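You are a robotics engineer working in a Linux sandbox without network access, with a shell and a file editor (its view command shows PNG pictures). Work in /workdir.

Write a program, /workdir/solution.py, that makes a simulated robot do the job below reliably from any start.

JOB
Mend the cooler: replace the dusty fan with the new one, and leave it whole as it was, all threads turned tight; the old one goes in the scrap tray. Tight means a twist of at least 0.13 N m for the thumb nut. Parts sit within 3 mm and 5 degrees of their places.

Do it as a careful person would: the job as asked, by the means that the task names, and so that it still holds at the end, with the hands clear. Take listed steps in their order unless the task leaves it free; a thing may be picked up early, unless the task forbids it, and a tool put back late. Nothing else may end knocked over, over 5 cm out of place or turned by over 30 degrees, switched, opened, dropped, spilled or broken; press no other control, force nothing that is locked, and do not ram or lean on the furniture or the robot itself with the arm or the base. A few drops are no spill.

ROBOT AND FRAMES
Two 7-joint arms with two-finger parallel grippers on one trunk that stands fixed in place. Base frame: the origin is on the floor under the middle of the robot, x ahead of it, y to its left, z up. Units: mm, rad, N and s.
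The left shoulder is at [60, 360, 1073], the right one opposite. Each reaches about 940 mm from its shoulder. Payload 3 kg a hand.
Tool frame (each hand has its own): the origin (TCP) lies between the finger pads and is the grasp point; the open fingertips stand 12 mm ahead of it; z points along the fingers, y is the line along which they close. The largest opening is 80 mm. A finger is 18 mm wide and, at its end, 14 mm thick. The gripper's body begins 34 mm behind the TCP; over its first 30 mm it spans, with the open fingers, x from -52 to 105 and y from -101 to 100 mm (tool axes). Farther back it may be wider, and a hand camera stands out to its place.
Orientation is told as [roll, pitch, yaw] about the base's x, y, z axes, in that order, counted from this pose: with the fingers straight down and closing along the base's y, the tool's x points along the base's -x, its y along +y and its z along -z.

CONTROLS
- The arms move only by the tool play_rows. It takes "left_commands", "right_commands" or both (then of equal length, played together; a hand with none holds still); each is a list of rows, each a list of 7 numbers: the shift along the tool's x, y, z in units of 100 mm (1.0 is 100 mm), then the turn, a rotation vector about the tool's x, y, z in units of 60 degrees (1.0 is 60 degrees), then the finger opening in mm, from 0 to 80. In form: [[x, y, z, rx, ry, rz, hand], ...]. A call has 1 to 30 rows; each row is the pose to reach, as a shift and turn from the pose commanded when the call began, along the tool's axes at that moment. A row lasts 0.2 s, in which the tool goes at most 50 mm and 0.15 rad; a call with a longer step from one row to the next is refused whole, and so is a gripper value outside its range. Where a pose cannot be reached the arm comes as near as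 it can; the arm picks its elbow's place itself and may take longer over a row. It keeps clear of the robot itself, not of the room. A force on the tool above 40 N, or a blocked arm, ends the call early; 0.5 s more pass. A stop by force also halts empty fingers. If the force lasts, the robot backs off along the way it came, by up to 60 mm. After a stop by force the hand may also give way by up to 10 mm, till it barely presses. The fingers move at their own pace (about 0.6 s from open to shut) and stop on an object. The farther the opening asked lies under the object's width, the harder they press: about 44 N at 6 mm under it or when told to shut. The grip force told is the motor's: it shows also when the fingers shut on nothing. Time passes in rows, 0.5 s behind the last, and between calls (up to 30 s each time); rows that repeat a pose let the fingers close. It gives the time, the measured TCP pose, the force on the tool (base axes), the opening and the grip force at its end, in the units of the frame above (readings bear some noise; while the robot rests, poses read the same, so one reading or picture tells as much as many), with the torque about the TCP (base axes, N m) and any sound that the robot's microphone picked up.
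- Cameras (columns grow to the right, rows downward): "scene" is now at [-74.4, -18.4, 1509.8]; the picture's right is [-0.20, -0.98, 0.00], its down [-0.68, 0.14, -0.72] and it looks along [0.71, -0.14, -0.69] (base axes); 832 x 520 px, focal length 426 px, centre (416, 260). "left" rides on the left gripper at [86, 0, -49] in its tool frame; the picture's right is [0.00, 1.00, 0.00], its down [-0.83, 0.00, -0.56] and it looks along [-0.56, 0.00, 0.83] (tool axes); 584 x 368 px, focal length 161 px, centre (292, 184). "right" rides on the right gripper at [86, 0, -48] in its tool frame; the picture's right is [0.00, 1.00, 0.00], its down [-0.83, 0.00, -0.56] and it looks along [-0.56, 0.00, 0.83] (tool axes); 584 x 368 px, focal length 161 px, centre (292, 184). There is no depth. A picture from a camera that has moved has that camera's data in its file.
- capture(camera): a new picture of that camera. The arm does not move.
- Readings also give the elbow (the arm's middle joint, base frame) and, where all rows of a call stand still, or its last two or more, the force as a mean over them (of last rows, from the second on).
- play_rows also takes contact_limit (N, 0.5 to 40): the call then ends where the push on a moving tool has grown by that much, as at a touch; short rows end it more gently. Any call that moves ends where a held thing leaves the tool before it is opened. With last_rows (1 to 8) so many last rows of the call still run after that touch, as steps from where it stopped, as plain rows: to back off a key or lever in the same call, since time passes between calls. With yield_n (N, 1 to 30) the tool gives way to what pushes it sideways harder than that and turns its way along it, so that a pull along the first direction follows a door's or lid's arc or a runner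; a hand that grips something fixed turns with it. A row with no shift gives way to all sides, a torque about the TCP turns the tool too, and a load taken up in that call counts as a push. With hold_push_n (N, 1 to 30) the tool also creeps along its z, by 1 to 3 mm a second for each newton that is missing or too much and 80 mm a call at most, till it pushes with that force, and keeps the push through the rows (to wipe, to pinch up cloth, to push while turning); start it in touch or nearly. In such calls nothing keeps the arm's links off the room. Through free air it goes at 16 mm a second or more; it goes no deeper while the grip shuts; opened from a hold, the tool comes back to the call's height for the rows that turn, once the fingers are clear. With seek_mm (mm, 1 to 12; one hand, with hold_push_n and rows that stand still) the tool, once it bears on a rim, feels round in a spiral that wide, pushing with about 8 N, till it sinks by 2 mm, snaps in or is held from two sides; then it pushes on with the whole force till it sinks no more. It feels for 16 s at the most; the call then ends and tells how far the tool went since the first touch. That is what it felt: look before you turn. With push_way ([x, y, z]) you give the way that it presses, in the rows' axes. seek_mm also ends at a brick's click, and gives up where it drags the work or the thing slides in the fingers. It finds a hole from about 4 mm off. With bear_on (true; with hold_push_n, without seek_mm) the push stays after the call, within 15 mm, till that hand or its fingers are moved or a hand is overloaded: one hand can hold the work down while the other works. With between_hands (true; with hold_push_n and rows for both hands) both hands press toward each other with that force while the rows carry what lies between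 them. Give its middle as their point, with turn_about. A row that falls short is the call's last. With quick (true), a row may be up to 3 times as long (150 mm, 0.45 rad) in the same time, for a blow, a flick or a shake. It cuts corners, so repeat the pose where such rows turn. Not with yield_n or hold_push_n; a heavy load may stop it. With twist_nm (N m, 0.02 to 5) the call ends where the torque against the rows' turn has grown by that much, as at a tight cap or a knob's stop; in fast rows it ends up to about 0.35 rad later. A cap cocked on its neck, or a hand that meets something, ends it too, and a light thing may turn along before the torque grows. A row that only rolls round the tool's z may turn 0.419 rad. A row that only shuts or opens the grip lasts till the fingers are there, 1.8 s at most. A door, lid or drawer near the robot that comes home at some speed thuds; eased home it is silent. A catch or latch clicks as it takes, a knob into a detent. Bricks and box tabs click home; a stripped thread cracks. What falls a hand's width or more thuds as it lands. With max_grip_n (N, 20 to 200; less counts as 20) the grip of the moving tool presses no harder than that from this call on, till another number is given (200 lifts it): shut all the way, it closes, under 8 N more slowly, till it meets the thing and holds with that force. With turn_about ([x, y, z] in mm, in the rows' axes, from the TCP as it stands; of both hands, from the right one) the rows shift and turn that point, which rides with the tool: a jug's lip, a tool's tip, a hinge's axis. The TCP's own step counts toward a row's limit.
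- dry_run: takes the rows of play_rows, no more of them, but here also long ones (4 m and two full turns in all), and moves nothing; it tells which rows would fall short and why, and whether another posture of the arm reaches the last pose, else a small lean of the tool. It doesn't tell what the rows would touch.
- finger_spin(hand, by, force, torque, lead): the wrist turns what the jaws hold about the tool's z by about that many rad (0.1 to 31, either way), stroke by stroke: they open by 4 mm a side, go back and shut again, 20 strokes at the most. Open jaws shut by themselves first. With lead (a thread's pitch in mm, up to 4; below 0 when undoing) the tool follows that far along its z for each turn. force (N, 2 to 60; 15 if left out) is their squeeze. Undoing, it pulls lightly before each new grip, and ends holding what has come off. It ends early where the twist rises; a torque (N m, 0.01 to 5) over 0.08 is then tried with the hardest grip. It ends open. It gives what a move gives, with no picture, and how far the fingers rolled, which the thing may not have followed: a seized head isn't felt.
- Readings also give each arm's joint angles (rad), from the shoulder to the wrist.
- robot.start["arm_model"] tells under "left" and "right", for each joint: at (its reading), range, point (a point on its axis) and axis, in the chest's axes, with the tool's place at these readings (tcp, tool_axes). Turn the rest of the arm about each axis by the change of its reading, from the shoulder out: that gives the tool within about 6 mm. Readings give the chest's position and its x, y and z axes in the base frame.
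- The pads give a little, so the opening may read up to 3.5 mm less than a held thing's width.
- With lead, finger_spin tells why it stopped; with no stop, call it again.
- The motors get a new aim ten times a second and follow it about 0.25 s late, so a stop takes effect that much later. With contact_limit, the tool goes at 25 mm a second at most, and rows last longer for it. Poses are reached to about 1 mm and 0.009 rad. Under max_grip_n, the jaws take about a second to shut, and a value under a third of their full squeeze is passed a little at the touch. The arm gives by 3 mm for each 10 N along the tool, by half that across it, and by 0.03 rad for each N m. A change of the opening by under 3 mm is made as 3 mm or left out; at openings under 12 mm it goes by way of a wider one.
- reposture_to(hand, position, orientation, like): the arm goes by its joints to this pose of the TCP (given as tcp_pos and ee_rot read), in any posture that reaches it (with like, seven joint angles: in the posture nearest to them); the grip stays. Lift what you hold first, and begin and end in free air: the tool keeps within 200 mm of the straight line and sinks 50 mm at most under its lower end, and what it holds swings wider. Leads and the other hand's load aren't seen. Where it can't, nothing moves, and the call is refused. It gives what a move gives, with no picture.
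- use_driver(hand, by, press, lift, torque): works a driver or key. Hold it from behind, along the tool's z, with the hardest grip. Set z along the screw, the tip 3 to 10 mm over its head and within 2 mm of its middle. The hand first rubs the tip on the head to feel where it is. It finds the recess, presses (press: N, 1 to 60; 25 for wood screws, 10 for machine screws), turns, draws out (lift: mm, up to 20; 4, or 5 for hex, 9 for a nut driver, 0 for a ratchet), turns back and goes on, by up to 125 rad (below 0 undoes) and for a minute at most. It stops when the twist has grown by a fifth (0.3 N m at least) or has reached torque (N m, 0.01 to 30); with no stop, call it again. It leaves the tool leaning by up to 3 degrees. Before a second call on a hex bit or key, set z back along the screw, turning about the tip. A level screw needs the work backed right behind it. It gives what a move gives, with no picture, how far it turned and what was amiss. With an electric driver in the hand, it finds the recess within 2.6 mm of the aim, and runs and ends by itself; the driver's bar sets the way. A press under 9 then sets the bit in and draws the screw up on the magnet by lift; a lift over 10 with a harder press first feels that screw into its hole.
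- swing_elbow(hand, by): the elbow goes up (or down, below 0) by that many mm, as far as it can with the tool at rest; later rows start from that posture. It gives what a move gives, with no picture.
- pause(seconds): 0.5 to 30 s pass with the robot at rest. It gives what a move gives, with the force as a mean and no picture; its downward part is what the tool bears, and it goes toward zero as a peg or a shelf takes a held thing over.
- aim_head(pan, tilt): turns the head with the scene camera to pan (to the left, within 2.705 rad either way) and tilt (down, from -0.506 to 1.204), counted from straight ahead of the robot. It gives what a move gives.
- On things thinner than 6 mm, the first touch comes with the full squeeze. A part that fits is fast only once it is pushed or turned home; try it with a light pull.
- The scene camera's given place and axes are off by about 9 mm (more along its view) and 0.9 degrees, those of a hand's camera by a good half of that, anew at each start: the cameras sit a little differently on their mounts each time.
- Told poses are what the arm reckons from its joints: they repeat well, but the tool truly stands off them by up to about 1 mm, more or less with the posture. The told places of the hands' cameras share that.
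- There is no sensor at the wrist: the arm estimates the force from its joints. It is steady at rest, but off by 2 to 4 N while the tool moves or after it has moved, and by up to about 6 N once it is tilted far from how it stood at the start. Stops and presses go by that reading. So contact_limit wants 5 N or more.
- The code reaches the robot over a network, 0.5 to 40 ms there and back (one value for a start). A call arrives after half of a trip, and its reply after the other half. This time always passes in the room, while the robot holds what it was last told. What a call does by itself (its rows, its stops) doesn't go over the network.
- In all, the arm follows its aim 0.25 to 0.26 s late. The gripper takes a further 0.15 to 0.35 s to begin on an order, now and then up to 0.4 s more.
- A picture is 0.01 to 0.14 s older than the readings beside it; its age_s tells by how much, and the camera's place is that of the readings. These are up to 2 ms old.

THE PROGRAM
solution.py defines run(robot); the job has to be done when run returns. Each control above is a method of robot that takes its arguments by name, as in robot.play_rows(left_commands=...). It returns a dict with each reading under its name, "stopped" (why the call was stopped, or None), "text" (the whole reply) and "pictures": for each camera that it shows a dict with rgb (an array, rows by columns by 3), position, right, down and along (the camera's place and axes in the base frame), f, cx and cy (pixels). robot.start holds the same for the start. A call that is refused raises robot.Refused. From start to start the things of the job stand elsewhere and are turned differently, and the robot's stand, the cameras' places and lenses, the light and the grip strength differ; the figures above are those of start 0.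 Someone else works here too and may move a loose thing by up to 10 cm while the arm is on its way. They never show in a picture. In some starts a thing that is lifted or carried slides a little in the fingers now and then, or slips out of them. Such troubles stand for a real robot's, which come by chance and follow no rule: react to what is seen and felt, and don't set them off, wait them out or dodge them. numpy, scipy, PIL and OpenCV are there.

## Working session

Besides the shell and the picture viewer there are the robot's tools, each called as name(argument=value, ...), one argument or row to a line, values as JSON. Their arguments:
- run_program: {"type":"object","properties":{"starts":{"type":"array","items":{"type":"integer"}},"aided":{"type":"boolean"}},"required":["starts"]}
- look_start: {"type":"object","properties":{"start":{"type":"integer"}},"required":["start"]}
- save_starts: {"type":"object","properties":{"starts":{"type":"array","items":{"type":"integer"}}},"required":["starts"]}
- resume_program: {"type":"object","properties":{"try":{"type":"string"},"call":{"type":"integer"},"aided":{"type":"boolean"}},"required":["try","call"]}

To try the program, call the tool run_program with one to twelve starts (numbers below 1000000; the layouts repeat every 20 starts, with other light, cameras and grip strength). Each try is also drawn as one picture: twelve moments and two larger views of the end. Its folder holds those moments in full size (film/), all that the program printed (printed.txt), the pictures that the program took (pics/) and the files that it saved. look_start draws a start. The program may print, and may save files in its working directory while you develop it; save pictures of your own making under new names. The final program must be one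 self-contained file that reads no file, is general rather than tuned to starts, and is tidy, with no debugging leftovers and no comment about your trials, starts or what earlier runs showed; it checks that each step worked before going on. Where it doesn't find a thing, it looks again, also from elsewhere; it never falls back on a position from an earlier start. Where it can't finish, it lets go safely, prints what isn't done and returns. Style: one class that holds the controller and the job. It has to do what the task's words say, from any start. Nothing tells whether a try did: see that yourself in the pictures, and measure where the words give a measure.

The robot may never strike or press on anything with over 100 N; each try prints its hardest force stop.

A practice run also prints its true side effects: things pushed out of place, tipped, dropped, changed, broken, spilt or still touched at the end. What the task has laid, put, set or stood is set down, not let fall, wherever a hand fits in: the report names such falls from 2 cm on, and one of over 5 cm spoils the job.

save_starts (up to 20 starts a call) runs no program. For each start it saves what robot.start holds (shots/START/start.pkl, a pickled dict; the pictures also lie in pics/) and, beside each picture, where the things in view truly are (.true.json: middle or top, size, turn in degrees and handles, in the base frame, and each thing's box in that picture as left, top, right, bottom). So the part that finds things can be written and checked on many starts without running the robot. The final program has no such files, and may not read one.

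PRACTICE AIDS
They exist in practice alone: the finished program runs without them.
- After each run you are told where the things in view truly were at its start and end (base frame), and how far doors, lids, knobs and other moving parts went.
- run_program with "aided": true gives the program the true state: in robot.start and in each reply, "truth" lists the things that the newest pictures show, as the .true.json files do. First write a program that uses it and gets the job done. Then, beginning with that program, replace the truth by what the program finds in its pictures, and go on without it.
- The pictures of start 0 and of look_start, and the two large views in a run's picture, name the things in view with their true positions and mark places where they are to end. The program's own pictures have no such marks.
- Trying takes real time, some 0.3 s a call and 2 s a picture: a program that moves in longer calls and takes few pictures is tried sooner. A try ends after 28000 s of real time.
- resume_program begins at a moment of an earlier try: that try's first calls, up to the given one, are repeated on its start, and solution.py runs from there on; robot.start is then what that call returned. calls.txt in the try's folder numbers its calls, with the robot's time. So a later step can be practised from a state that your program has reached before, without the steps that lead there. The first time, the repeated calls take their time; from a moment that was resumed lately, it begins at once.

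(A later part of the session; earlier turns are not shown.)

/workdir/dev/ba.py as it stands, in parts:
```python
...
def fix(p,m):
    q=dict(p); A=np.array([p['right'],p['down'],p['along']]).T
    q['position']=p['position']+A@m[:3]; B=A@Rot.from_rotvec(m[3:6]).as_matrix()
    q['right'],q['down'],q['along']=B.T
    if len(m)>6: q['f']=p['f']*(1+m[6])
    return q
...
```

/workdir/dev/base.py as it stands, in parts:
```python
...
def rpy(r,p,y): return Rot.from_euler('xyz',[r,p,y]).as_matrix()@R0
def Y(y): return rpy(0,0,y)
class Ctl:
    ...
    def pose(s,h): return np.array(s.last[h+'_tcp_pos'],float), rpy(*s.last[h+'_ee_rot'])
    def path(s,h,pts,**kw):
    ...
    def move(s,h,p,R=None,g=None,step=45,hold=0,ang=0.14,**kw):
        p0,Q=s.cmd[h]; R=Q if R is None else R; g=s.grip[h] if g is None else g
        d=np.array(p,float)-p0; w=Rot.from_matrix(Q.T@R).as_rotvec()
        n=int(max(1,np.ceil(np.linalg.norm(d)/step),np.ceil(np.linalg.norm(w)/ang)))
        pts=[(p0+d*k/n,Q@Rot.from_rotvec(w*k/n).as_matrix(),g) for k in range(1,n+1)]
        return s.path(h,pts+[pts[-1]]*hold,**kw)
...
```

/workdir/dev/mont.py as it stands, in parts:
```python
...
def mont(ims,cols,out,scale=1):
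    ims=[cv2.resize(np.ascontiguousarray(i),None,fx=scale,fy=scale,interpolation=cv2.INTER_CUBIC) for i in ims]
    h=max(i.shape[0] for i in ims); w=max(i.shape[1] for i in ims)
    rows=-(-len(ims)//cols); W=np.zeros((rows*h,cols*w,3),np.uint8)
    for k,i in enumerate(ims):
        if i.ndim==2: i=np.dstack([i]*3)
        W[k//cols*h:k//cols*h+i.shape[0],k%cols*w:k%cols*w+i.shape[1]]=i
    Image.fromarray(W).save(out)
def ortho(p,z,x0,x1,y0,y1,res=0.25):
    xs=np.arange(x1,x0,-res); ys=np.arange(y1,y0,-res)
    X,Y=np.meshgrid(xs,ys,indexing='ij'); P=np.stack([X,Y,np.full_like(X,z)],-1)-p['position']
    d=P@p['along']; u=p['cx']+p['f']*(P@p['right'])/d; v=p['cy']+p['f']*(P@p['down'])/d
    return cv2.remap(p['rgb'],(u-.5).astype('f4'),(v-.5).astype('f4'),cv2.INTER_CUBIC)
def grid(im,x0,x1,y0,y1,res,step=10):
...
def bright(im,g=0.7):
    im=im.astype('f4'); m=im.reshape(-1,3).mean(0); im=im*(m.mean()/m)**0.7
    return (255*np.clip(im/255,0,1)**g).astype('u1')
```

```bash
cd /workdir; python - <<'E'
import json,glob,pickle
for s in range(20):
    T={}
    for f in glob.glob(f'shots/{s}/pics/*.true.json'):
        j=json.load(open(f)); j=j if isinstance(j,list) else j['things']
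        for t in j: T.setdefault(t['name'],t)
    if s==0: print(T['leaflet'],T['new fan'])
    st=pickle.load(open(f'shots/{s}/start.pkl','rb'))
    b=T.get('clamp bar',{}).get('centre'); 
    if not b: print(s,list(T)); continue
    r=lambda n:([round(T[n]['centre'][0]-b[0]+540),round(T[n]['centre'][1]-b[1]-78)],T[n]['yaw'],T[n].get('size') if n=='leaflet' else '') if n in T else None
    print(s,b[:2],'leaf',r('leaflet'),'fan',r('new fan'),st['left_tcp_pos'],st['right_tcp_pos'],st['pictures']['right']['f'])
E
```

```text
Traceback (most recent call last):
  File "<stdin>", line 7, in <module>
KeyError: 'leaflet'
```

```bash
cd /workdir; python - <<'E'
import json,glob,pickle
for s in range(20):
    T={}
    for f in glob.glob(f'shots/{s}/pics/*.true.json'):
        j=json.load(open(f)); j=j if isinstance(j,list) else j['things']
        for t in j: T.setdefault(t['name'],t)
    if s==1: print(T.get('leaflet'),T['new fan'])
    st=pickle.load(open(f'shots/{s}/start.pkl','rb'))
    b=T.get('clamp bar',{}).get('centre'); 
    if not b: print(s,list(T)); continue
    r=lambda n:([round(T[n]['centre'][0]-b[0]+540),round(T[n]['centre'][1]-b[1]-78)],T[n]['yaw'],T[n].get('size') if n=='leaflet' else '') if n in T else None
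    print(s,b[:2],'leaf',r('leaflet'),'fan',r('new fan'),st['left_tcp_pos'],st['right_tcp_pos'],st['pictures']['right']['f'])
E
```

```text
0 [790.0, -78.0] leaf None fan ([467, 61], 139.0, '') [583.3, 119.8, 1041.0] [525.2, -267.5, 1017.0] 161.1
{'name': 'leaflet', 'centre': [766.0, -172.0, 873.0], 'size': [420.0, 193.0, 265.0], 'yaw': -88.0, 'tilt': 0, 'foot_top_z': [740.0, 1005.0], 'box': [384, 103, 523, 219]} {'name': 'new fan', 'centre': [463.0, 60.0, 746.0], 'size': [54.0, 58.0, 12.0], 'yaw': -150.0, 'tilt': 0, 'foot_top_z': [740.0, 752.0], 'box': [367, 258, 394, 283]}
1 [540.0, -78.0] leaf ([766, -172], -88.0, [420.0, 193.0, 265.0]) fan ([463, 60], -150.0, '') [406.2, 54.4, 1060.5] [583.0, -367.0, 1081.0] 161.1
2 [590.0, -78.0] leaf ([744, -213], -83.0, [420.0, 193.0, 265.0]) fan ([382, -89], 96.0, '') [546.5, 109.3, 1066.2] [520.8, -361.4, 1019.2] 161.1
3 [690.0, -78.0] leaf None fan ([388, 3], -32.0, '') [555.1, 149.2, 1070.6] [519.2, -291.7, 1020.7] 161.1
4 [540.0, -78.0] leaf ([819, -125], -84.0, [420.0, 193.0, 265.0]) fan ([542, 84], 156.0, '') [534.2, 148.5, 1033.9] [490.8, -275.8, 1099.0] 161.1
5 [590.0, -128.0] leaf ([835, -123], -85.0, [420.0, 193.0, 265.0]) fan ([503, 134], -162.0, '') [574.4, 41.2, 1063.3] [482.1, -447.7, 1064.5] 161.1
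6 [590.0, -78.0] leaf ([782, -111], -84.0, [420.0, 193.0, 265.0]) fan ([445, 115], -76.0, '') [407.5, 50.3, 1073.5] [468.0, -258.1, 1049.7] 161.1
7 [540.0, -78.0] leaf ([758, -242], -98.0, [420.0, 193.0, 265.0]) fan ([583, 162], -35.0, '') [609.2, 159.3, 1033.7] [438.1, -304.7, 998.1] 161.1
8 [690.0, -78.0] leaf None fan ([552, 131], 84.0, '') [480.2, 71.9, 1018.4] [501.7, -313.7, 1084.1] 161.1
9 [590.0, -78.0] leaf ([742, -128], -86.0, [420.0, 193.0, 265.0]) fan ([516, 160], 110.0, '') [673.3, 168.7, 1032.3] [453.0, -262.5, 1083.8] 161.1
10 [690.0, -178.0] leaf None fan ([487, 85], 100.0, '') [406.9, 55.8, 1081.3] [439.8, -391.9, 1071.6] 161.1
11 [590.0, -78.0] leaf ([769, -84], -99.0, [420.0, 193.0, 265.0]) fan ([455, 151], -31.0, '') [515.5, 138.5, 1062.3] [480.9, -340.1, 1008.5] 161.1
12 [540.0, -78.0] leaf ([827, -244], -97.0, [420.0, 193.0, 265.0]) fan ([650, 72], 109.0, '') [674.9, 138.2, 1034.0] [595.9, -349.3, 1020.5] 161.1
13 [490.0, -78.0] leaf ([805, -259], -87.0, [420.0, 193.0, 265.0]) fan ([630, -202], -143.0, '') [613.0, 110.4, 1005.9] [394.5, -369.9, 1084.4] 161.1
14 [490.0, -78.0] leaf ([806, -68], -94.0, [420.0, 193.0, 265.0]) fan ([384, -219], 15.0, '') [513.2, 12.3, 1036.2] [433.3, -381.0, 1010.2] 161.1
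15 [540.0, -128.0] leaf None fan ([623, -96], 102.0, '') [406.5, 59.6, 1047.9] [429.0, -324.4, 1088.9] 161.1
16 [640.0, -128.0] leaf ([775, -177], -89.0, [420.0, 193.0, 265.0]) fan ([501, 128], -48.0, '') [482.9, 50.3, 1015.6] [521.0, -357.0, 1035.8] 161.1
17 [640.0, -78.0] leaf None fan ([509, 125], -27.0, '') [480.7, 64.8, 1037.1] [475.3, -374.0, 1054.2] 161.1
18 [540.0, -128.0] leaf None fan ([525, 58], -138.0, '') [408.0, 44.9, 1099.1] [435.2, -363.0, 1042.4] 161.1
19 [540.0, -128.0] leaf ([759, -212], -83.0, [420.0, 193.0, 265.0]) fan ([698, 110], 24.0, '') [516.1, 83.2, 991.4] [396.9, -382.4, 1072.5] 161.1
```

```bash
cd /workdir; python - <<'E'
import sys; sys.path.insert(0,'dev')
from ba import *
m=np.load('dev/m1.npy')
B=pickle.load(open('runs/008_start1/shots.pkl','rb')); C=pickle.load(open('runs/009_start1/shots.pkl','rb'))
print([(i,s['tag']) for i,s in enumerate(B)]); print([(i,s['tag']) for i,s in enumerate(C)])
V=[s for s in B if s['tag']=='pipe']
b=(515,585,-210,-35)
for v in V: print(v['tcp'][0],v['position'])
mont([grid(bright(ortho(fix(v,m),770,*b,.15)),*b,.15) for v in V[:3]],1,'v/a.png')
E
```

```text
[(0, ''), (1, ''), (2, ''), (3, ''), (4, 'nutgrip'), (5, 'nutup'), (6, 'nutdown'), (7, 'nutpark'), (8, ''), (9, ''), (10, ''), (11, ''), (12, 'nutgrip'), (13, 'nutup'), (14, 'nutdown'), (15, 'nutpark'), (16, 'bar'), (17, 'bar'), (18, 'bar'), (19, 'bargrip'), (20, 'barup'), (21, 'bardown'), (22, 'barpark'), (23, 'pipe'), (24, 'pipe'), (25, 'pipe')]
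[(0, 'pipeat'), (1, 'pipegrip'), (2, 'pipeup'), (3, 'pipeup'), (4, 'pipedown'), (5, 'pipedown'), (6, 'pipepark'), (7, 'pipepark'), (8, 'pipepark'), (9, 'pipepark'), (10, 'fan'), (11, 'fan'), (12, 'fangrip'), (13, 'fanup'), (14, 'fandown'), (15, 'tray'), (16, 'bare'), (17, 'bare'), (18, 'bare'), (19, 'bare'), (20, 'bare'), (21, 'bare'), (22, 'new'), (23, 'new')]
[540.4 -79.  814.8] [ 540.3 -164.5  864.4]
[559.2 -78.7 810.2] [473.6 -78.7 859.7]
[ 579.3 -100.4  829.5] [ 526.9 -100.4  913.9]
```

View /workdir/v/a.png

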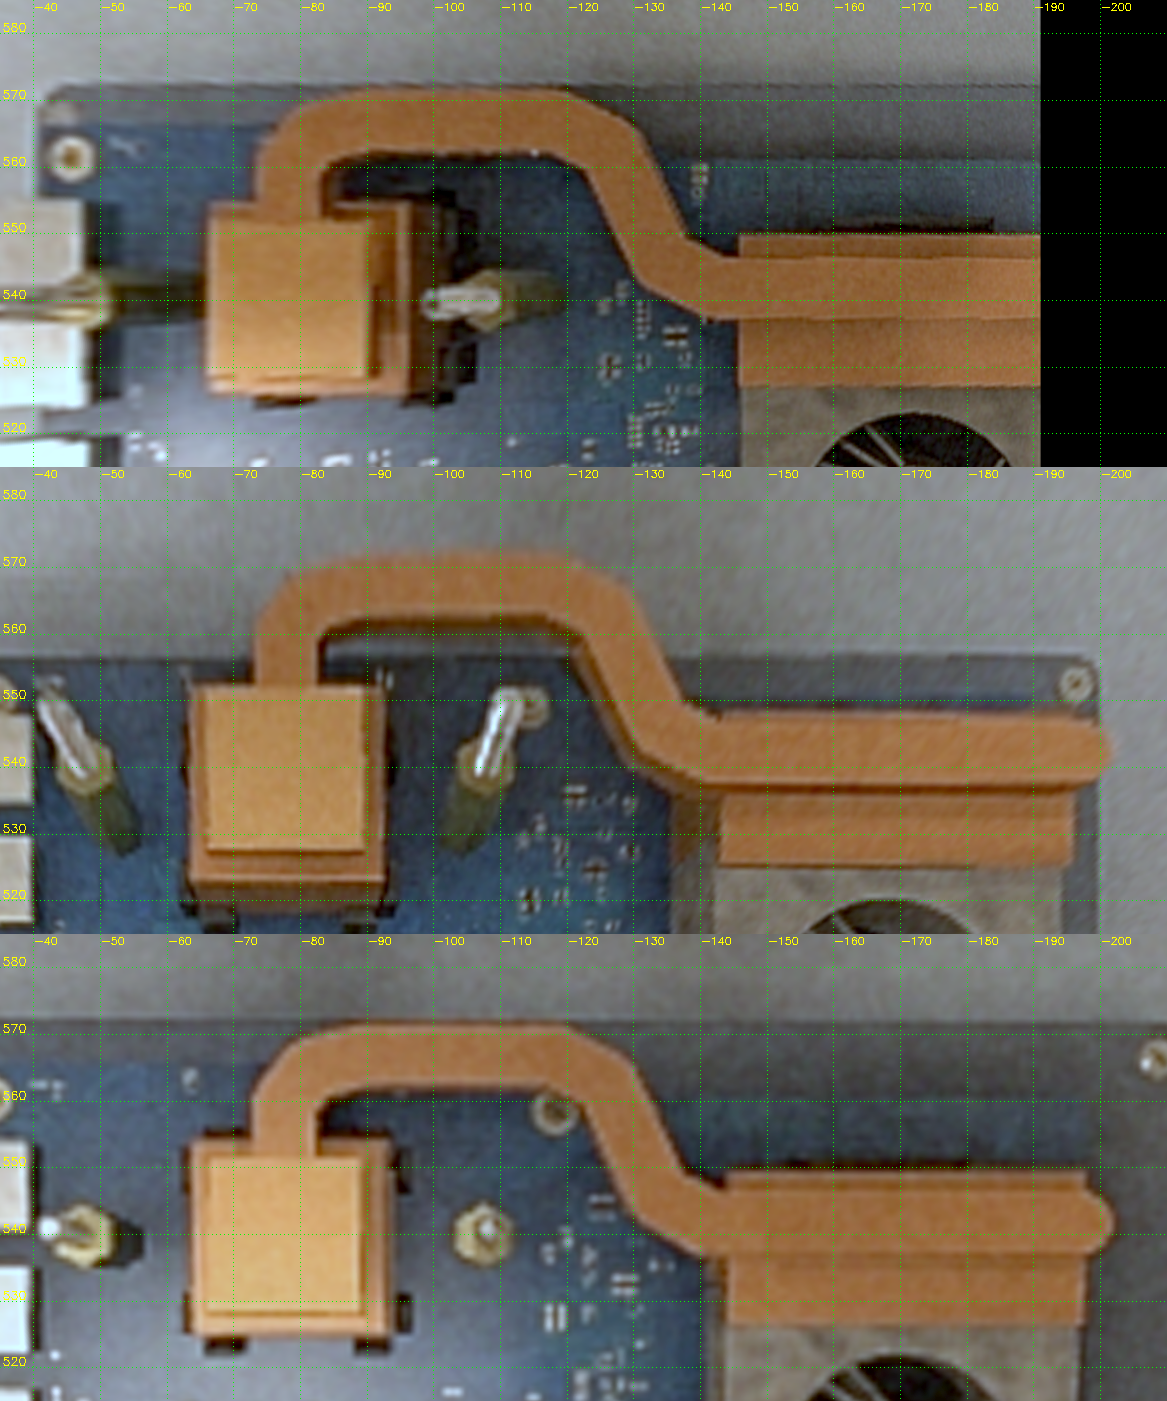

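```bash
cd /workdir; cat dev/base.py > solution.py; cat >> solution.py <<'E'
def things(p): 
    t=p['truth']; return t if isinstance(t,list) else t['things']
def go(c,h,p,R,g=None,step=45):
    p0,Qq=c.cmd[h]; w=Rot.from_matrix(Qq.T@R).as_rotvec()
    n=int(np.ceil(np.linalg.norm(w)/3.0+1e-6))
    c.move(h,p,R,g,step=step)
def run(robot):
    c=Ctl(robot); T={}
    def snap(cam,tag):
        p=c.snap(cam,tag)
        for t in things(p): T[t['name']]=t
        return p
    snap('scene','start'); snap(H,'start')
    c.move('left',[400,350,1080]); c.move(H,[450,-250,1000],Y(0)); snap('scene','over'); snap(H,'over')
    c.move(H,[480,-50,1000],Y(0)); snap(H,'over')
    o=np.array([*(np.array(T['clamp bar']['centre'][:2])-[540,-78]),0.]); print('off',o)
    for p,pi,y,g in[((540,-120,900),0,0,80),((535,-120,830),0,0,80),((520,-110,830),0,Q,60),((510,-70,830),.45,Q,40),((470,-120,830),0,2*Q,20),((470,-120,830),.45,2*Q,0)]:
        c.move(H,o+p,rpy(0,pi,y),g); snap(H,'cal'); print((o+p-c.pose(H)[0]).round(1),c.last['right_joint angles'])
    c.move(H,o+(470,-120,860),Y(Q),70)
    f=T['new fan']; print('fan',f['centre'],f['yaw'])
    def gp(f):
        y=np.radians(f['yaw']+90); u=np.array([np.cos(y),np.sin(y),0]); G=np.array(f['centre'])+u*7.5; G[2]=755
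        y=(y+1.0)%np.pi-1.0
        return G,y
    G,y=gp(f)
    if np.hypot(G[0]-60,G[1]+360)>785: print('far'); return
    def inhand(tag):
        p=snap(H,tag); P,R=c.pose(H); f=T['new fan']
        print(' ',tag,c.last['time_s'],'rel',(R.T@(np.array(f['centre'])-P)).round(1),'yaw',round(f['yaw']-np.degrees(c.last['right_ee_rot'][2])),'tilt',f['tilt'],'w',c.last['right_width'],c.last['right_finger_force'],c.last['stopped'])
        return c.last['right_width']>50
    for rep in range(3):
        for k in range(3):
            c.move(H,G+[0,0,100],Y(y),70); snap(H,'fan100'); a=T['new fan']['centre']
            c.move(H,G+[0,0,35]); snap(H,'fan35'); b=T['new fan']['centre']
            G2,y=gp(T['new fan']); print('hover',a,b)
            if np.linalg.norm(G2-G)<2: break
            G=G2
        c.move(H,G,step=5,contact_limit=8); snap(H,'fan0'); print('down',T['new fan']['centre'],c.last['stopped'])
        if c.last['stopped']: c.move(H,G+[0,0,50]); G,y=gp(T['new fan']); continue
        c.move(H,G,g=0); inhand('grip')
        ok=True
        for tag,d in[('up5',(0,0,5)),('up20',(0,0,20)),('up55',(0,0,55)),('m1',(-40,-30,55)),('m2',(-80,-60,55)),('m3',(-40,-100,55)),('back',(0,0,55)),('low',(0,0,8))]:
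            c.move(H,G+d,step=20)
            if not inhand(tag): ok=False; break
        if ok: c.move(H,G-[0,0,2],step=2,contact_limit=6); inhand('set')
        c.move(H,c.cmd[H][0],g=70); c.move(H,c.cmd[H][0]+[0,0,50]); snap(H,'after'); print('after',T['new fan']); G,y=gp(T['new fan'])
E
```

```text
(no output)
```

run_program(
  starts=[0,2,3,4,5,6,7,9,10,11,13,14],
  aided=true,
)

```text
start 0: the program ran to its end; ended at 82 s after 108 calls; force stops 0; side effects: none; picture: runs/014_start0/film.png
truly, at the start (base frame, mm): new fan middle [717.0, 61.0, 746.0], turned 139.0 degrees; copper heat pipe middle [798.0, -131.0, 762.0], turned -90.0 degrees; clamp bar middle [790.0, -78.0, 777.0], turned -90.0 degrees; thumb nut middle [790.0, -48.0, 781.0], turned -90.0 degrees; thumb nut middle [790.0, -108.0, 781.0], turned -90.0 degrees; dusty fan middle [754.0, -172.0, 760.0], turned -90.0 degrees; scrap tray top [797.0, -345.0, 744.0], turned -90.0 degrees; rubber foot middle [657.0, 265.0, 746.0], turned -95.0 degrees; rubber foot middle [717.0, 265.0, 746.0], turned -81.0 degrees; plug block middle [787.0, 265.0, 750.0], turned -82.0 degrees; scrap tray middle [797.0, -345.0, 751.0], turned -90.0 degrees; battery cover middle [737.0, 345.0, 750.0], turned 2.0 degrees; battery cell middle [645.0, 450.0, 753.0], turned -180.0 degrees
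truly, at the end (base frame, mm): new fan middle [719.0, 62.0, 746.0], turned 139.0 degrees; copper heat pipe middle [798.0, -131.0, 762.0], turned -90.0 degrees; clamp bar middle [790.0, -78.0, 777.0], turned -90.0 degrees; thumb nut middle [790.0, -48.0, 781.0], turned -90.0 degrees; thumb nut middle [790.0, -108.0, 781.0], turned -90.0 degrees; dusty fan middle [754.0, -172.0, 760.0], turned -90.0 degrees; scrap tray top [797.0, -345.0, 744.0], turned -90.0 degrees; rubber foot middle [717.0, 265.0, 746.0], turned -81.0 degrees; rubber foot middle [657.0, 265.0, 746.0], turned -95.0 degrees; plug block middle [787.0, 265.0, 750.0], turned -82.0 degrees; battery cover middle [737.0, 345.0, 750.0], turned 2.0 degrees; leaflet middle [1064.0, -119.0, 873.0], turned -108.0 degrees; battery cell middle [645.0, 450.0, 753.0], turned -180.0 degrees; scrap tray middle [797.0, -345.0, 751.0], turned -90.0 degrees
[717.0, 61.0, 746.0] None
  grip 29.2 rel [-7.9  0.2  9.3] yaw 90 tilt 0 w 53.0 44.1 None
  up5 30.0 rel [-8.1  0.   8.9] yaw 90 tilt 0 w 53.0 44.3 None
  up20 30.8 rel [-8.4 -0.2  9.3] yaw 90 tilt 0 w 53.0 44.5 None
  up55 31.7 rel [-8.3 -0.4  9. ] yaw 90 tilt 0 w 53.0 44.1 None
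  m1 32.9 rel [-8.  -0.1  9.5] yaw 90 tilt 0 w 53.0 44.3 None
  m2 34.1 rel [-8.2  0.2  9.1] yaw 90 tilt 0 w 53.0 43.7 None
  m3 35.3 rel [-7.8 -0.2  9.7] yaw 90 tilt 0 w 53.0 44.2 None
  back 37.2 rel [-8.3 -0.1  9. ] yaw 90 tilt 0 w 53.0 43.9 None
  low 38.4 rel [-8.2  0.1  9.2] yaw 90 tilt 0 w 53.0 43.9 None
  set 40.2 rel [-8.6 -0.2  9. ] yaw 90 tilt 0 w 53.0 43.6 None
after {'name': 'new fan', 'centre': [718.0, 62.0, 746.0], 'size': [54.0, 58.0, 12.0], 'yaw': 139.0, 'tilt': 0, 'foot_top_z': [740.0, 752.0]}
hover [718.0, 62.0, 746.0] [718.0, 62.0, 746.0]
down [718.0, 62.0, 746.0] None
  grip 48.4 rel [-7.2 -0.3  9. ] yaw 90 tilt 0 w 53.0 43.7 None
  up5 49.2 rel [-7.3 -0.4  8.7] yaw 90 tilt 0 w 53.0 43.6 None
  up20 50.0 rel [-7.2 -0.6  9. ] yaw 90 tilt 0 w 53.0 43.7 None
  up55 51.1 rel [-7.2 -0.5  8.9] yaw 90 tilt 0 w 53.0 44.1 None
  m1 52.3 rel [-6.9 -0.6  8.8] yaw 90 tilt 0 w 53.0 43.8 None
  m2 53.5 rel [-7.1 -0.6  9. ] yaw 90 tilt 0 w 53.0 43.9 None
  m3 54.7 rel [-7.2 -0.7  9.5] yaw 90 tilt 0 w 53.0 43.7 None
  back 56.5 rel [-7.5  0.3  8.7] yaw 90 tilt 0 w 53.0 43.9 None
  low 57.7 rel [-7.3 -0.4  9. ] yaw 90 tilt 0 w 53.0 43.1 None
  set 59.5 rel [-7.2  0.3  8.9] yaw 90 tilt 0 w 53.0 44.0 None
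after {'name': 'new fan', 'centre': [718.0, 62.0, 746.0], 'size': [54.0, 58.0, 12.0], 'yaw': 139.0, 'tilt': 0, 'foot_top_z': [740.0, 752.0]}
hover [718.0, 62.0, 746.0] [718.0, 62.0, 746.0]
down [718.0, 62.0, 746.0] None
  grip 68.1 rel [-7.9  0.4  8.4] yaw 90 tilt 0 w 53.0 43.7 None
  up5 68.9 rel [-7.7  0.1  8.8] yaw 90 tilt 0 w 53.0 43.8 None
  up20 69.8 rel [-7.8  0.2  8.3] yaw 90 tilt 0 w 53.0 43.5 None
  up55 70.9 rel [-7.6 -0.2  8.9] yaw 90 tilt 0 w 53.0 44.1 None
  m1 72.1 rel [-7.7 -0.   8.8] yaw 90 tilt 0 w 53.0 43.5 None
  m2 73.3 rel [-7.2  0.1  8.5] yaw 90 tilt 0 w 53.0 43.8 None
  m3 74.5 rel [-7.9  0.2  8.8] yaw 90 tilt 0 w 53.0 44.6 None
  back 76.3 rel [-7.4 -0.2  8.9] yaw 90 tilt 0 w 53.0 44.1 None
  low 77.5 rel [-7.7 -0.7  8.6] yaw 90 tilt 0 w 53.0 43.7 None
  set 79.3 rel [-7.7 -0.6  8.7] yaw 90 tilt 0 w 53.0 44.1 None
after {'name': 'new fan', 'centre': [719.0, 62.0, 746.0], 'size': [54.0, 58.0, 12.0], 'yaw': 139.0, 'tilt': 0, 'foot_top_z': [740.0, 752.0]}

start 2: the program ran to its end; ended at 75 s after 108 calls; force stops 0; side effects: none; picture: runs/014_start2/film.png
truly, at the start (base frame, mm): new fan middle [432.0, -89.0, 746.0], turned 96.0 degrees; copper heat pipe middle [598.0, -131.0, 762.0], turned -90.0 degrees; clamp bar middle [590.0, -78.0, 777.0], turned -90.0 degrees; thumb nut middle [590.0, -48.0, 781.0], turned -90.0 degrees; thumb nut middle [590.0, -108.0, 781.0], turned -90.0 degrees; dusty fan middle [554.0, -172.0, 760.0], turned -90.0 degrees; scrap tray top [597.0, -345.0, 744.0], turned -90.0 degrees; scrap tray middle [597.0, -345.0, 751.0], turned -90.0 degrees; plug block middle [587.0, 265.0, 750.0], turned -82.0 degrees; rubber foot middle [517.0, 265.0, 746.0], turned -81.0 degrees; leaflet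 middle [794.0, -213.0, 873.0], turned -83.0 degrees; rubber foot middle [457.0, 265.0, 746.0], turned -95.0 degrees; battery cover middle [537.0, 345.0, 750.0], turned 2.0 degrees
truly, at the end (base frame, mm): new fan middle [432.0, -90.0, 746.0], turned 96.0 degrees; copper heat pipe middle [598.0, -131.0, 762.0], turned -90.0 degrees; clamp bar middle [590.0, -78.0, 777.0], turned -90.0 degrees; thumb nut middle [590.0, -48.0, 781.0], turned -90.0 degrees; thumb nut middle [590.0, -108.0, 781.0], turned -90.0 degrees; dusty fan middle [554.0, -172.0, 760.0], turned -90.0 degrees; scrap tray top [597.0, -345.0, 744.0], turned -90.0 degrees; scrap tray middle [597.0, -345.0, 751.0], turned -90.0 degrees; battery cell middle [445.0, 450.0, 753.0], turned -180.0 degrees; rubber foot middle [457.0, 265.0, 746.0], turned -95.0 degrees; battery cover middle [537.0, 345.0, 750.0], turned 2.0 degrees; rubber foot middle [517.0, 265.0, 746.0], turned -81.0 degrees; leaflet middle [794.0, -213.0, 873.0], turned -83.0 degrees; plug block middle [587.0, 265.0, 750.0], turned -82.0 degrees; protection board middle [492.0, 550.0, 753.0], turned -90.0 degrees; cell holder middle [453.0, 550.0, 745.0], turned -90.0 degrees
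2 rel [-7.3  0.2  8.9] yaw 90 tilt 0 w 53.0 48.3 None
  low 34.3 rel [-7.8 -0.4  8.9] yaw 90 tilt 0 w 53.0 47.9 None
  set 36.1 rel [-7.3 -0.1  8.7] yaw 90 tilt 0 w 53.0 47.6 stopped in row 5 (right hand): the force on the tool changed by as much as was asked; the commanded pose now lies on the row's line, as far along as the tool got
after {'name': 'new fan', 'centre': [432.0, -89.0, 746.0], 'size': [54.0, 58.0, 12.0], 'yaw': 96.0, 'tilt': 0, 'foot_top_z': [740.0, 752.0]}
hover [432.0, -89.0, 746.0] [432.0, -89.0, 746.0]
down [432.0, -89.0, 746.0] None
  grip 43.6 rel [-7.2 -0.4  8.8] yaw 90 tilt 0 w 53.0 48.2 None
  up5 44.4 rel [-7.2 -0.3  8.7] yaw 90 tilt 0 w 53.0 47.3 None
  up20 45.1 rel [-7.6 -0.1  8.4] yaw 90 tilt 0 w 53.0 47.9 None
  up55 46.0 rel [-7.5 -0.4  9.3] yaw 90 tilt 0 w 53.0 47.8 None
  m1 47.2 rel [-7.5 -0.3  8.5] yaw 90 tilt 0 w 53.0 48.4 None
  m2 48.3 rel [-7.3 -0.4  8.3] yaw 90 tilt 0 w 53.0 47.7 None
  m3 49.5 rel [-7.8  0.3  8.3] yaw 90 tilt 0 w 53.0 47.7 None
  back 51.2 rel [-7.2 -0.1  8.8] yaw 90 tilt 0 w 53.0 47.8 None
  low 52.4 rel [-8.  -0.5  8.5] yaw 90 tilt 0 w 53.0 47.9 None
  set 54.3 rel [-7.3  0.1  8.8] yaw 90 tilt 0 w 53.0 48.0 stopped in row 5 (right hand): the force on the tool changed by as much as was asked; the commanded pose now lies on the row's line, as far along as the tool got
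after {'name': 'new fan', 'centre': [432.0, -90.0, 746.0], 'size': [54.0, 58.0, 12.0], 'yaw': 96.0, 'tilt': 0, 'foot_top_z': [740.0, 752.0]}
hover [432.0, -90.0, 746.0] [432.0, -90.0, 746.0]
down [432.0, -90.0, 746.0] None
  grip 62.0 rel [-7.4 -0.5  8.5] yaw 90 tilt 0 w 53.0 48.2 None
  up5 62.8 rel [-7.2 -0.6  8.8] yaw 90 tilt 0 w 53.0 48.2 None
  up20 63.5 rel [-7.7 -0.3  8.2] yaw 90 tilt 0 w 53.0 48.5 None
  up55 64.5 rel [-7.7 -0.   8.7] yaw 90 tilt 0 w 53.0 48.1 None
  m1 65.6 rel [-7.4  0.3  8.5] yaw 90 tilt 0 w 53.0 47.9 None
  m2 66.7 rel [-7.6 -0.2  8.4] yaw 90 tilt 0 w 53.0 48.3 None
  m3 67.9 rel [-7.2 -0.5  8.4] yaw 90 tilt 0 w 53.0 47.9 None
  back 69.6 rel [-7.  -0.6  8.6] yaw 90 tilt 0 w 53.0 47.7 None
  low 70.8 rel [-7.2 -0.8  8.7] yaw 90 tilt 0 w 53.0 47.5 None
  set 72.8 rel [-7.4 -0.5  8.7] yaw 90 tilt 0 w 53.0 47.8 stopped in row 6 (right hand): the force on the tool changed by as much as was asked; the commanded pose now lies on the row's line, as far along as the tool got
after {'name': 'new fan', 'centre': [432.0, -90.0, 746.0], 'size': [54.0, 58.0, 12.0], 'yaw': 96.0, 'tilt': 0, 'foot_top_z': [740.0, 752.0]}

start 3: the program ran to its end; ended at 79 s after 112 calls; force stops 0; side effects: none; picture: runs/014_start3/film.png
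truly, at the start (base frame, mm): new fan middle [538.0, 3.0, 746.0], turned -32.0 degrees; copper heat pipe middle [698.0, -131.0, 762.0], turned -90.0 degrees; clamp bar middle [690.0, -78.0, 777.0], turned -90.0 degrees; thumb nut middle [690.0, -48.0, 781.0], turned -90.0 degrees; thumb nut middle [690.0, -108.0, 781.0], turned -90.0 degrees; dusty fan middle [654.0, -172.0, 760.0], turned -90.0 degrees; scrap tray top [697.0, -345.0, 744.0], turned -90.0 degrees; scrap tray middle [697.0, -345.0, 751.0], turned -90.0 degrees; rubber foot middle [557.0, 265.0, 746.0], turned -95.0 degrees; rubber foot middle [617.0, 265.0, 746.0], turned -81.0 degrees; plug block middle [687.0, 265.0, 750.0], turned -82.0 degrees; battery cover middle [637.0, 345.0, 750.0], turned 2.0 degrees; battery cell middle [545.0, 450.0, 753.0], turned -180.0 degrees
truly, at the end (base frame, mm): new fan middle [548.0, -47.0, 746.0], turned -47.0 degrees; copper heat pipe middle [698.0, -131.0, 762.0], turned -90.0 degrees; clamp bar middle [690.0, -78.0, 777.0], turned -90.0 degrees; thumb nut middle [690.0, -48.0, 781.0], turned -90.0 degrees; thumb nut middle [690.0, -108.0, 781.0], turned -90.0 degrees; dusty fan middle [654.0, -172.0, 760.0], turned -90.0 degrees; scrap tray top [697.0, -345.0, 744.0], turned -90.0 degrees; rubber foot middle [557.0, 265.0, 746.0], turned -95.0 degrees; rubber foot middle [617.0, 265.0, 746.0], turned -81.0 degrees; plug block middle [687.0, 265.0, 750.0], turned -82.0 degrees; scrap tray middle [697.0, -345.0, 751.0], turned -90.0 degrees; battery cell middle [545.0, 450.0, 753.0], turned -180.0 degrees; battery cover middle [637.0, 345.0, 750.0], turned 2.0 degrees; cell holder middle [553.0, 550.0, 745.0], turned -90.0 degrees; protection board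 middle [592.0, 550.0, 753.0], turned -90.0 degrees; leaflet middle [966.0, -225.0, 873.0], turned -86.0 degrees
.9 55.8 None
  up20 30.1 rel [7.2 0.4 8.8] yaw -90 tilt 0 w 52.9 55.9 None
  up55 31.1 rel [ 6.1 -0.1  8.6] yaw -90 tilt 0 w 52.9 55.7 None
  m1 32.2 rel [7.1 0.1 8.7] yaw -90 tilt 0 w 52.9 55.6 None
  m2 33.4 rel [ 6.9 -0.2  9.3] yaw -90 tilt 0 w 52.9 55.7 None
  m3 34.6 rel [ 6.9 -0.3  9.1] yaw -90 tilt 0 w 52.9 56.1 None
  back 36.4 rel [6.2 0.4 9.1] yaw -90 tilt 0 w 52.9 56.7 None
  low 37.5 rel [ 6.6 -0.1  8.6] yaw -90 tilt 0 w 52.9 55.6 None
  set 39.7 rel [ 6.6 -0.2  9. ] yaw -90 tilt 0 w 52.9 56.1 stopped in row 6 (right hand): the force on the tool changed by as much as was asked; the commanded pose now lies on the row's line, as far along as the tool got
after {'name': 'new fan', 'centre': [548.0, -48.0, 746.0], 'size': [54.0, 58.0, 12.0], 'yaw': -47.0, 'tilt': 0, 'foot_top_z': [740.0, 752.0]}
hover [548.0, -48.0, 746.0] [548.0, -48.0, 746.0]
down [548.0, -48.0, 746.0] None
  grip 47.7 rel [7.8 0.4 8.5] yaw -90 tilt 0 w 52.9 55.6 None
  up5 48.5 rel [7.6 0.3 8.6] yaw -90 tilt 0 w 52.9 56.2 None
  up20 49.2 rel [7.6 0.3 8.8] yaw -90 tilt 0 w 52.9 55.7 None
  up55 50.2 rel [7.  0.2 8.7] yaw -90 tilt 0 w 52.9 55.8 None
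  m1 51.4 rel [ 7.6 -0.1  8.2] yaw -90 tilt 0 w 52.9 55.9 None
  m2 52.6 rel [7.5 0.7 8.4] yaw -90 tilt 0 w 52.9 55.8 None
  m3 53.7 rel [7.6 0.2 8.7] yaw -90 tilt 0 w 52.9 56.5 None
  back 55.5 rel [7.4 0.2 8.2] yaw -90 tilt 0 w 52.9 55.7 None
  low 56.7 rel [7.  0.2 8.2] yaw -90 tilt 0 w 52.9 56.1 None
  set 58.5 rel [6.9 0.7 8.5] yaw -90 tilt 0 w 52.9 56.0 None
after {'name': 'new fan', 'centre': [548.0, -47.0, 746.0], 'size': [54.0, 58.0, 12.0], 'yaw': -47.0, 'tilt': 0, 'foot_top_z': [740.0, 752.0]}
hover [548.0, -47.0, 746.0] [548.0, -47.0, 746.0]
down [548.0, -47.0, 746.0] None
  grip 66.2 rel [ 7.7 -0.4  8.5] yaw -90 tilt 0 w 52.9 55.8 None
  up5 67.0 rel [ 7.6 -0.4  8.7] yaw -90 tilt 0 w 52.9 55.8 None
  up20 67.8 rel [8.  0.5 9.1] yaw -90 tilt 0 w 52.9 55.8 None
  up55 68.7 rel [ 7.3 -0.1  8.6] yaw -90 tilt 0 w 52.9 56.4 None
  m1 69.9 rel [ 7.8 -0.2  9. ] yaw -90 tilt 0 w 52.9 56.1 None
  m2 71.1 rel [7.6 0.  8.2] yaw -90 tilt 0 w 52.9 56.0 None
  m3 72.3 rel [8.2 0.5 8.5] yaw -90 tilt 0 w 52.9 56.4 None
  back 74.1 rel [7.6 0.3 8.4] yaw -90 tilt 0 w 52.9 56.0 None
  low 75.4 rel [7.3 0.2 8.4] yaw -90 tilt 0 w 52.9 55.6 None
  set 77.2 rel [7.4 0.2 8.6] yaw -90 tilt 0 w 52.9 56.3 None
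after {'name': 'new fan', 'centre': [548.0, -47.0, 746.0], 'size': [54.0, 58.0, 12.0], 'yaw': -47.0, 'tilt': 0, 'foot_top_z': [740.0, 752.0]}

start 4: the program crashed; ended at 0 s after 3 calls; force stops 0; side effects: none; picture: runs/014_start4/film.png
truly, at the start (base frame, mm): new fan middle [542.0, 84.0, 746.0], turned 156.0 degrees; copper heat pipe middle [548.0, -131.0, 762.0], turned -90.0 degrees; clamp bar middle [540.0, -78.0, 777.0], turned -90.0 degrees; thumb nut middle [540.0, -48.0, 781.0], turned -90.0 degrees; thumb nut middle [540.0, -108.0, 781.0], turned -90.0 degrees; dusty fan middle [504.0, -172.0, 760.0], turned -90.0 degrees; scrap tray top [547.0, -345.0, 744.0], turned -90.0 degrees; plug block middle [537.0, 265.0, 750.0], turned -82.0 degrees; rubber foot middle [467.0, 265.0, 746.0], turned -81.0 degrees; rubber foot middle [407.0, 265.0, 746.0], turned -95.0 degrees; battery cover middle [487.0, 345.0, 750.0], turned 2.0 degrees; scrap tray middle [547.0, -345.0, 751.0], turned -90.0 degrees; battery cell middle [395.0, 450.0, 753.0], turned 180.0 degrees; leaflet middle [819.0, -125.0, 873.0], turned -84.0 degrees
truly, at the end (base frame, mm): new fan middle [542.0, 84.0, 746.0], turned 156.0 degrees; copper heat pipe middle [548.0, -131.0, 762.0], turned -90.0 degrees; clamp bar middle [540.0, -78.0, 777.0], turned -90.0 degrees; thumb nut middle [540.0, -48.0, 781.0], turned -90.0 degrees; thumb nut middle [540.0, -108.0, 781.0], turned -90.0 degrees; dusty fan middle [504.0, -172.0, 760.0], turned -90.0 degrees; scrap tray top [547.0, -345.0, 744.0], turned -90.0 degrees; plug block middle [537.0, 265.0, 750.0], turned -82.0 degrees; rubber foot middle [467.0, 265.0, 746.0], turned -81.0 degrees; rubber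 foot middle [407.0, 265.0, 746.0], turned -95.0 degrees; battery cover middle [487.0, 345.0, 750.0], turned 2.0 degrees; scrap tray middle [547.0, -345.0, 751.0], turned -90.0 degrees; battery cell middle [395.0, 450.0, 753.0], turned 180.0 degrees; leaflet middle [819.0, -125.0, 873.0], turned -84.0 degrees
Traceback (most recent call last):
  File "solution.py", line 72, in run
    c.move('left',[400,350,1080]); c.move(H,[450,-250,1000],Y(0)); snap('scene','over'); snap(H,'over')
    ~~~~~~^^^^^^^^^^^^^^^^^^^^^^^
  File "solution.py", line 27, in move
    return s.path(h,pts+[pts[-1]]*hold,**kw)
           ~~~~~~^^^^^^^^^^^^^^^^^^^^^^^^^^^
  File "solution.py", line 17, in path
    s.last=s.r.play_rows(**{h+'_commands':rows},**kw); s.grip[h]=g; r=np.array(rows[-1])
           ~~~~~~~~~~~~~^^^^^^^^^^^^^^^^^^^^^^^^^^^^^
Refused: 80.1 is not a number from 0 to 80

start 5: the program crashed; ended at 0 s after 3 calls; force stops 0; side effects: none; picture: runs/014_start5/film.png
truly, at the start (base frame, mm): new fan middle [553.0, 84.0, 746.0], turned -162.0 degrees; copper heat pipe middle [598.0, -181.0, 762.0], turned -90.0 degrees; clamp bar middle [590.0, -128.0, 777.0], turned -90.0 degrees; thumb nut middle [590.0, -98.0, 781.0], turned -90.0 degrees; thumb nut middle [590.0, -158.0, 781.0], turned -90.0 degrees; dusty fan middle [554.0, -222.0, 760.0], turned -90.0 degrees; scrap tray top [597.0, -395.0, 744.0], turned -90.0 degrees; scrap tray middle [597.0, -395.0, 751.0], turned -90.0 degrees; plug block middle [587.0, 215.0, 750.0], turned -82.0 degrees; rubber foot middle [517.0, 215.0, 746.0], turned -81.0 degrees; rubber foot middle [457.0, 215.0, 746.0], turned -95.0 degrees; battery cover middle [537.0, 295.0, 750.0], turned 2.0 degrees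; leaflet middle [885.0, -173.0, 873.0], turned -85.0 degrees
truly, at the end (base frame, mm): new fan middle [553.0, 84.0, 746.0], turned -162.0 degrees; copper heat pipe middle [598.0, -181.0, 762.0], turned -90.0 degrees; clamp bar middle [590.0, -128.0, 777.0], turned -90.0 degrees; thumb nut middle [590.0, -98.0, 781.0], turned -90.0 degrees; thumb nut middle [590.0, -158.0, 781.0], turned -90.0 degrees; dusty fan middle [554.0, -222.0, 760.0], turned -90.0 degrees; scrap tray top [597.0, -395.0, 744.0], turned -90.0 degrees; scrap tray middle [597.0, -395.0, 751.0], turned -90.0 degrees; plug block middle [587.0, 215.0, 750.0], turned -82.0 degrees; rubber foot middle [517.0, 215.0, 746.0], turned -81.0 degrees; rubber foot middle [457.0, 215.0, 746.0], turned -95.0 degrees; battery cover middle [537.0, 295.0, 750.0], turned 2.0 degrees; leaflet middle [885.0, -173.0, 873.0], turned -85.0 degrees
Traceback (most recent call last):
  File "solution.py", line 72, in run
    c.move('left',[400,350,1080]); c.move(H,[450,-250,1000],Y(0)); snap('scene','over'); snap(H,'over')
    ~~~~~~^^^^^^^^^^^^^^^^^^^^^^^
  File "solution.py", line 27, in move
    return s.path(h,pts+[pts[-1]]*hold,**kw)
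           ~~~~~~^^^^^^^^^^^^^^^^^^^^^^^^^^^
  File "solution.py", line 17, in path
    s.last=s.r.play_rows(**{h+'_commands':rows},**kw); s.grip[h]=g; r=np.array(rows[-1])
           ~~~~~~~~~~~~~^^^^^^^^^^^^^^^^^^^^^^^^^^^^^
Refused: 80.1 is not a number from 0 to 80

start 6: the program ran to its end; ended at 77 s after 108 calls; force stops 0; side effects: none; picture: runs/014_start6/film.png
truly, at the start (base frame, mm): new fan middle [495.0, 115.0, 746.0], turned -76.0 degrees; copper heat pipe middle [598.0, -131.0, 762.0], turned -90.0 degrees; clamp bar middle [590.0, -78.0, 777.0], turned -90.0 degrees; thumb nut middle [590.0, -48.0, 781.0], turned -90.0 degrees; thumb nut middle [590.0, -108.0, 781.0], turned -90.0 degrees; dusty fan middle [554.0, -172.0, 760.0], turned -90.0 degrees; scrap tray top [597.0, -345.0, 744.0], turned -90.0 degrees; scrap tray middle [597.0, -345.0, 751.0], turned -90.0 degrees; rubber foot middle [457.0, 265.0, 746.0], turned -95.0 degrees; rubber foot middle [517.0, 265.0, 746.0], turned -81.0 degrees; plug block middle [587.0, 265.0, 750.0], turned -82.0 degrees; leaflet middle [832.0, -111.0, 873.0], turned -84.0 degrees
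truly, at the end (base frame, mm): new fan middle [495.0, 113.0, 746.0], turned -76.0 degrees; copper heat pipe middle [598.0, -131.0, 762.0], turned -90.0 degrees; clamp bar middle [590.0, -78.0, 777.0], turned -90.0 degrees; thumb nut middle [590.0, -48.0, 781.0], turned -90.0 degrees; thumb nut middle [590.0, -108.0, 781.0], turned -90.0 degrees; dusty fan middle [554.0, -172.0, 760.0], turned -90.0 degrees; scrap tray top [597.0, -345.0, 744.0], turned -90.0 degrees; rubber foot middle [517.0, 265.0, 746.0], turned -81.0 degrees; rubber foot middle [457.0, 265.0, 746.0], turned -95.0 degrees; plug block middle [587.0, 265.0, 750.0], turned -82.0 degrees; battery cover middle [537.0, 345.0, 750.0], turned 2.0 degrees; battery cell middle [445.0, 450.0, 753.0], turned 180.0 degrees; leaflet middle [832.0, -111.0, 873.0], turned -84.0 degrees; protection board middle [492.0, 550.0, 753.0], turned -90.0 degrees; cell holder middle [453.0, 550.0, 745.0], turned -90.0 degrees
8.3] yaw -90 tilt 0 w 53.0 44.1 None
  up55 29.5 rel [ 8.4 -0.6  8.5] yaw -90 tilt 0 w 53.0 43.8 None
  m1 30.7 rel [ 8.6 -0.6  8. ] yaw -90 tilt 0 w 53.0 43.7 None
  m2 31.8 rel [ 7.5 -0.   8.6] yaw -90 tilt 0 w 53.0 44.5 None
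  m3 33.0 rel [ 7.6 -0.1  8.1] yaw -90 tilt 0 w 53.0 44.7 None
  back 34.7 rel [ 7.6 -1.   8.8] yaw -90 tilt 0 w 53.0 44.1 None
  low 35.8 rel [ 8.2 -0.8  8.9] yaw -90 tilt 0 w 53.0 44.2 None
  set 37.6 rel [ 8.1 -1.1  8.3] yaw -90 tilt 0 w 53.0 43.3 None
after {'name': 'new fan', 'centre': [495.0, 114.0, 746.0], 'size': [54.0, 58.0, 12.0], 'yaw': -76.0, 'tilt': 0, 'foot_top_z': [740.0, 752.0]}
hover [495.0, 114.0, 746.0] [495.0, 114.0, 746.0]
down [495.0, 114.0, 746.0] None
  grip 46.1 rel [ 7.8 -0.8  8.9] yaw -90 tilt 0 w 53.0 44.3 None
  up5 46.9 rel [ 7.6 -0.3  8.7] yaw -90 tilt 0 w 53.0 44.4 None
  up20 47.6 rel [ 7.6 -0.5  8.2] yaw -90 tilt 0 w 53.0 44.2 None
  up55 48.6 rel [ 7.5 -0.8  8.6] yaw -90 tilt 0 w 53.0 44.0 None
  m1 49.7 rel [ 7.4 -0.5  9. ] yaw -90 tilt 0 w 53.0 44.1 None
  m2 50.9 rel [ 7.4 -0.7  8.5] yaw -90 tilt 0 w 53.0 44.2 None
  m3 52.0 rel [7.3 0.1 9.2] yaw -90 tilt 0 w 53.0 44.0 None
  back 53.8 rel [ 7.3 -0.6  8.5] yaw -90 tilt 0 w 53.0 44.2 None
  low 54.9 rel [ 7.2 -0.3  8.5] yaw -90 tilt 0 w 53.0 44.1 None
  set 56.5 rel [ 6.9 -0.1  8.8] yaw -90 tilt 0 w 53.0 44.1 None
after {'name': 'new fan', 'centre': [496.0, 114.0, 746.0], 'size': [54.0, 58.0, 12.0], 'yaw': -76.0, 'tilt': 0, 'foot_top_z': [740.0, 752.0]}
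hover [496.0, 114.0, 746.0] [496.0, 114.0, 746.0]
down [496.0, 114.0, 746.0] None
  grip 64.9 rel [ 9.1 -0.5  8.6] yaw -90 tilt 0 w 53.0 43.9 None
  up5 65.7 rel [ 8.8 -0.6  8.8] yaw -90 tilt 1 w 53.8 0.0 None
  up20 66.4 rel [ 8.2 -0.2 10.3] yaw -90 tilt 3 w 53.0 43.8 None
  up55 67.3 rel [8.7 0.1 9.5] yaw -90 tilt 3 w 53.0 43.7 None
  m1 68.5 rel [ 8.4 -0.6  9.4] yaw -90 tilt 3 w 53.0 44.3 None
  m2 69.7 rel [8.6 0.2 9.9] yaw -90 tilt 3 w 53.0 43.7 None
  m3 70.8 rel [ 8.9 -0.6  9.5] yaw -90 tilt 3 w 53.0 43.6 None
  back 72.6 rel [ 8.1 -0.5  9.6] yaw -90 tilt 3 w 53.0 43.9 None
  low 73.7 rel [8.6 0.1 9.3] yaw -90 tilt 3 w 53.0 43.6 None
  set 75.2 rel [ 8.2 -0.6 10.4] yaw -90 tilt 3 w 53.0 43.9 stopped in row 5 (right hand): the force on the tool changed by as much as was asked; the commanded pose now lies on the row's line, as far along as the tool got
after {'name': 'new fan', 'centre': [495.0, 113.0, 746.0], 'size': [54.0, 58.0, 12.0], 'yaw': -76.0, 'tilt': 0, 'foot_top_z': [740.0, 752.0]}

start 7: the program crashed; ended at 0 s after 3 calls; force stops 0; side effects: none; picture: runs/014_start7/film.png
truly, at the start (base frame, mm): new fan middle [583.0, 162.0, 746.0], turned -35.0 degrees; copper heat pipe middle [548.0, -131.0, 762.0], turned -90.0 degrees; clamp bar middle [540.0, -78.0, 777.0], turned -90.0 degrees; thumb nut middle [540.0, -48.0, 781.0], turned -90.0 degrees; thumb nut middle [540.0, -108.0, 781.0], turned -90.0 degrees; dusty fan middle [504.0, -172.0, 760.0], turned -90.0 degrees; scrap tray top [547.0, -345.0, 744.0], turned -90.0 degrees; scrap tray middle [547.0, -345.0, 751.0], turned -90.0 degrees; plug block middle [537.0, 265.0, 750.0], turned -82.0 degrees; rubber foot middle [467.0, 265.0, 746.0], turned -81.0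 degrees; battery cover middle [487.0, 345.0, 750.0], turned 2.0 degrees; leaflet middle [758.0, -242.0, 873.0], turned -98.0 degrees; rubber foot middle [407.0, 265.0, 746.0], turned -95.0 degrees
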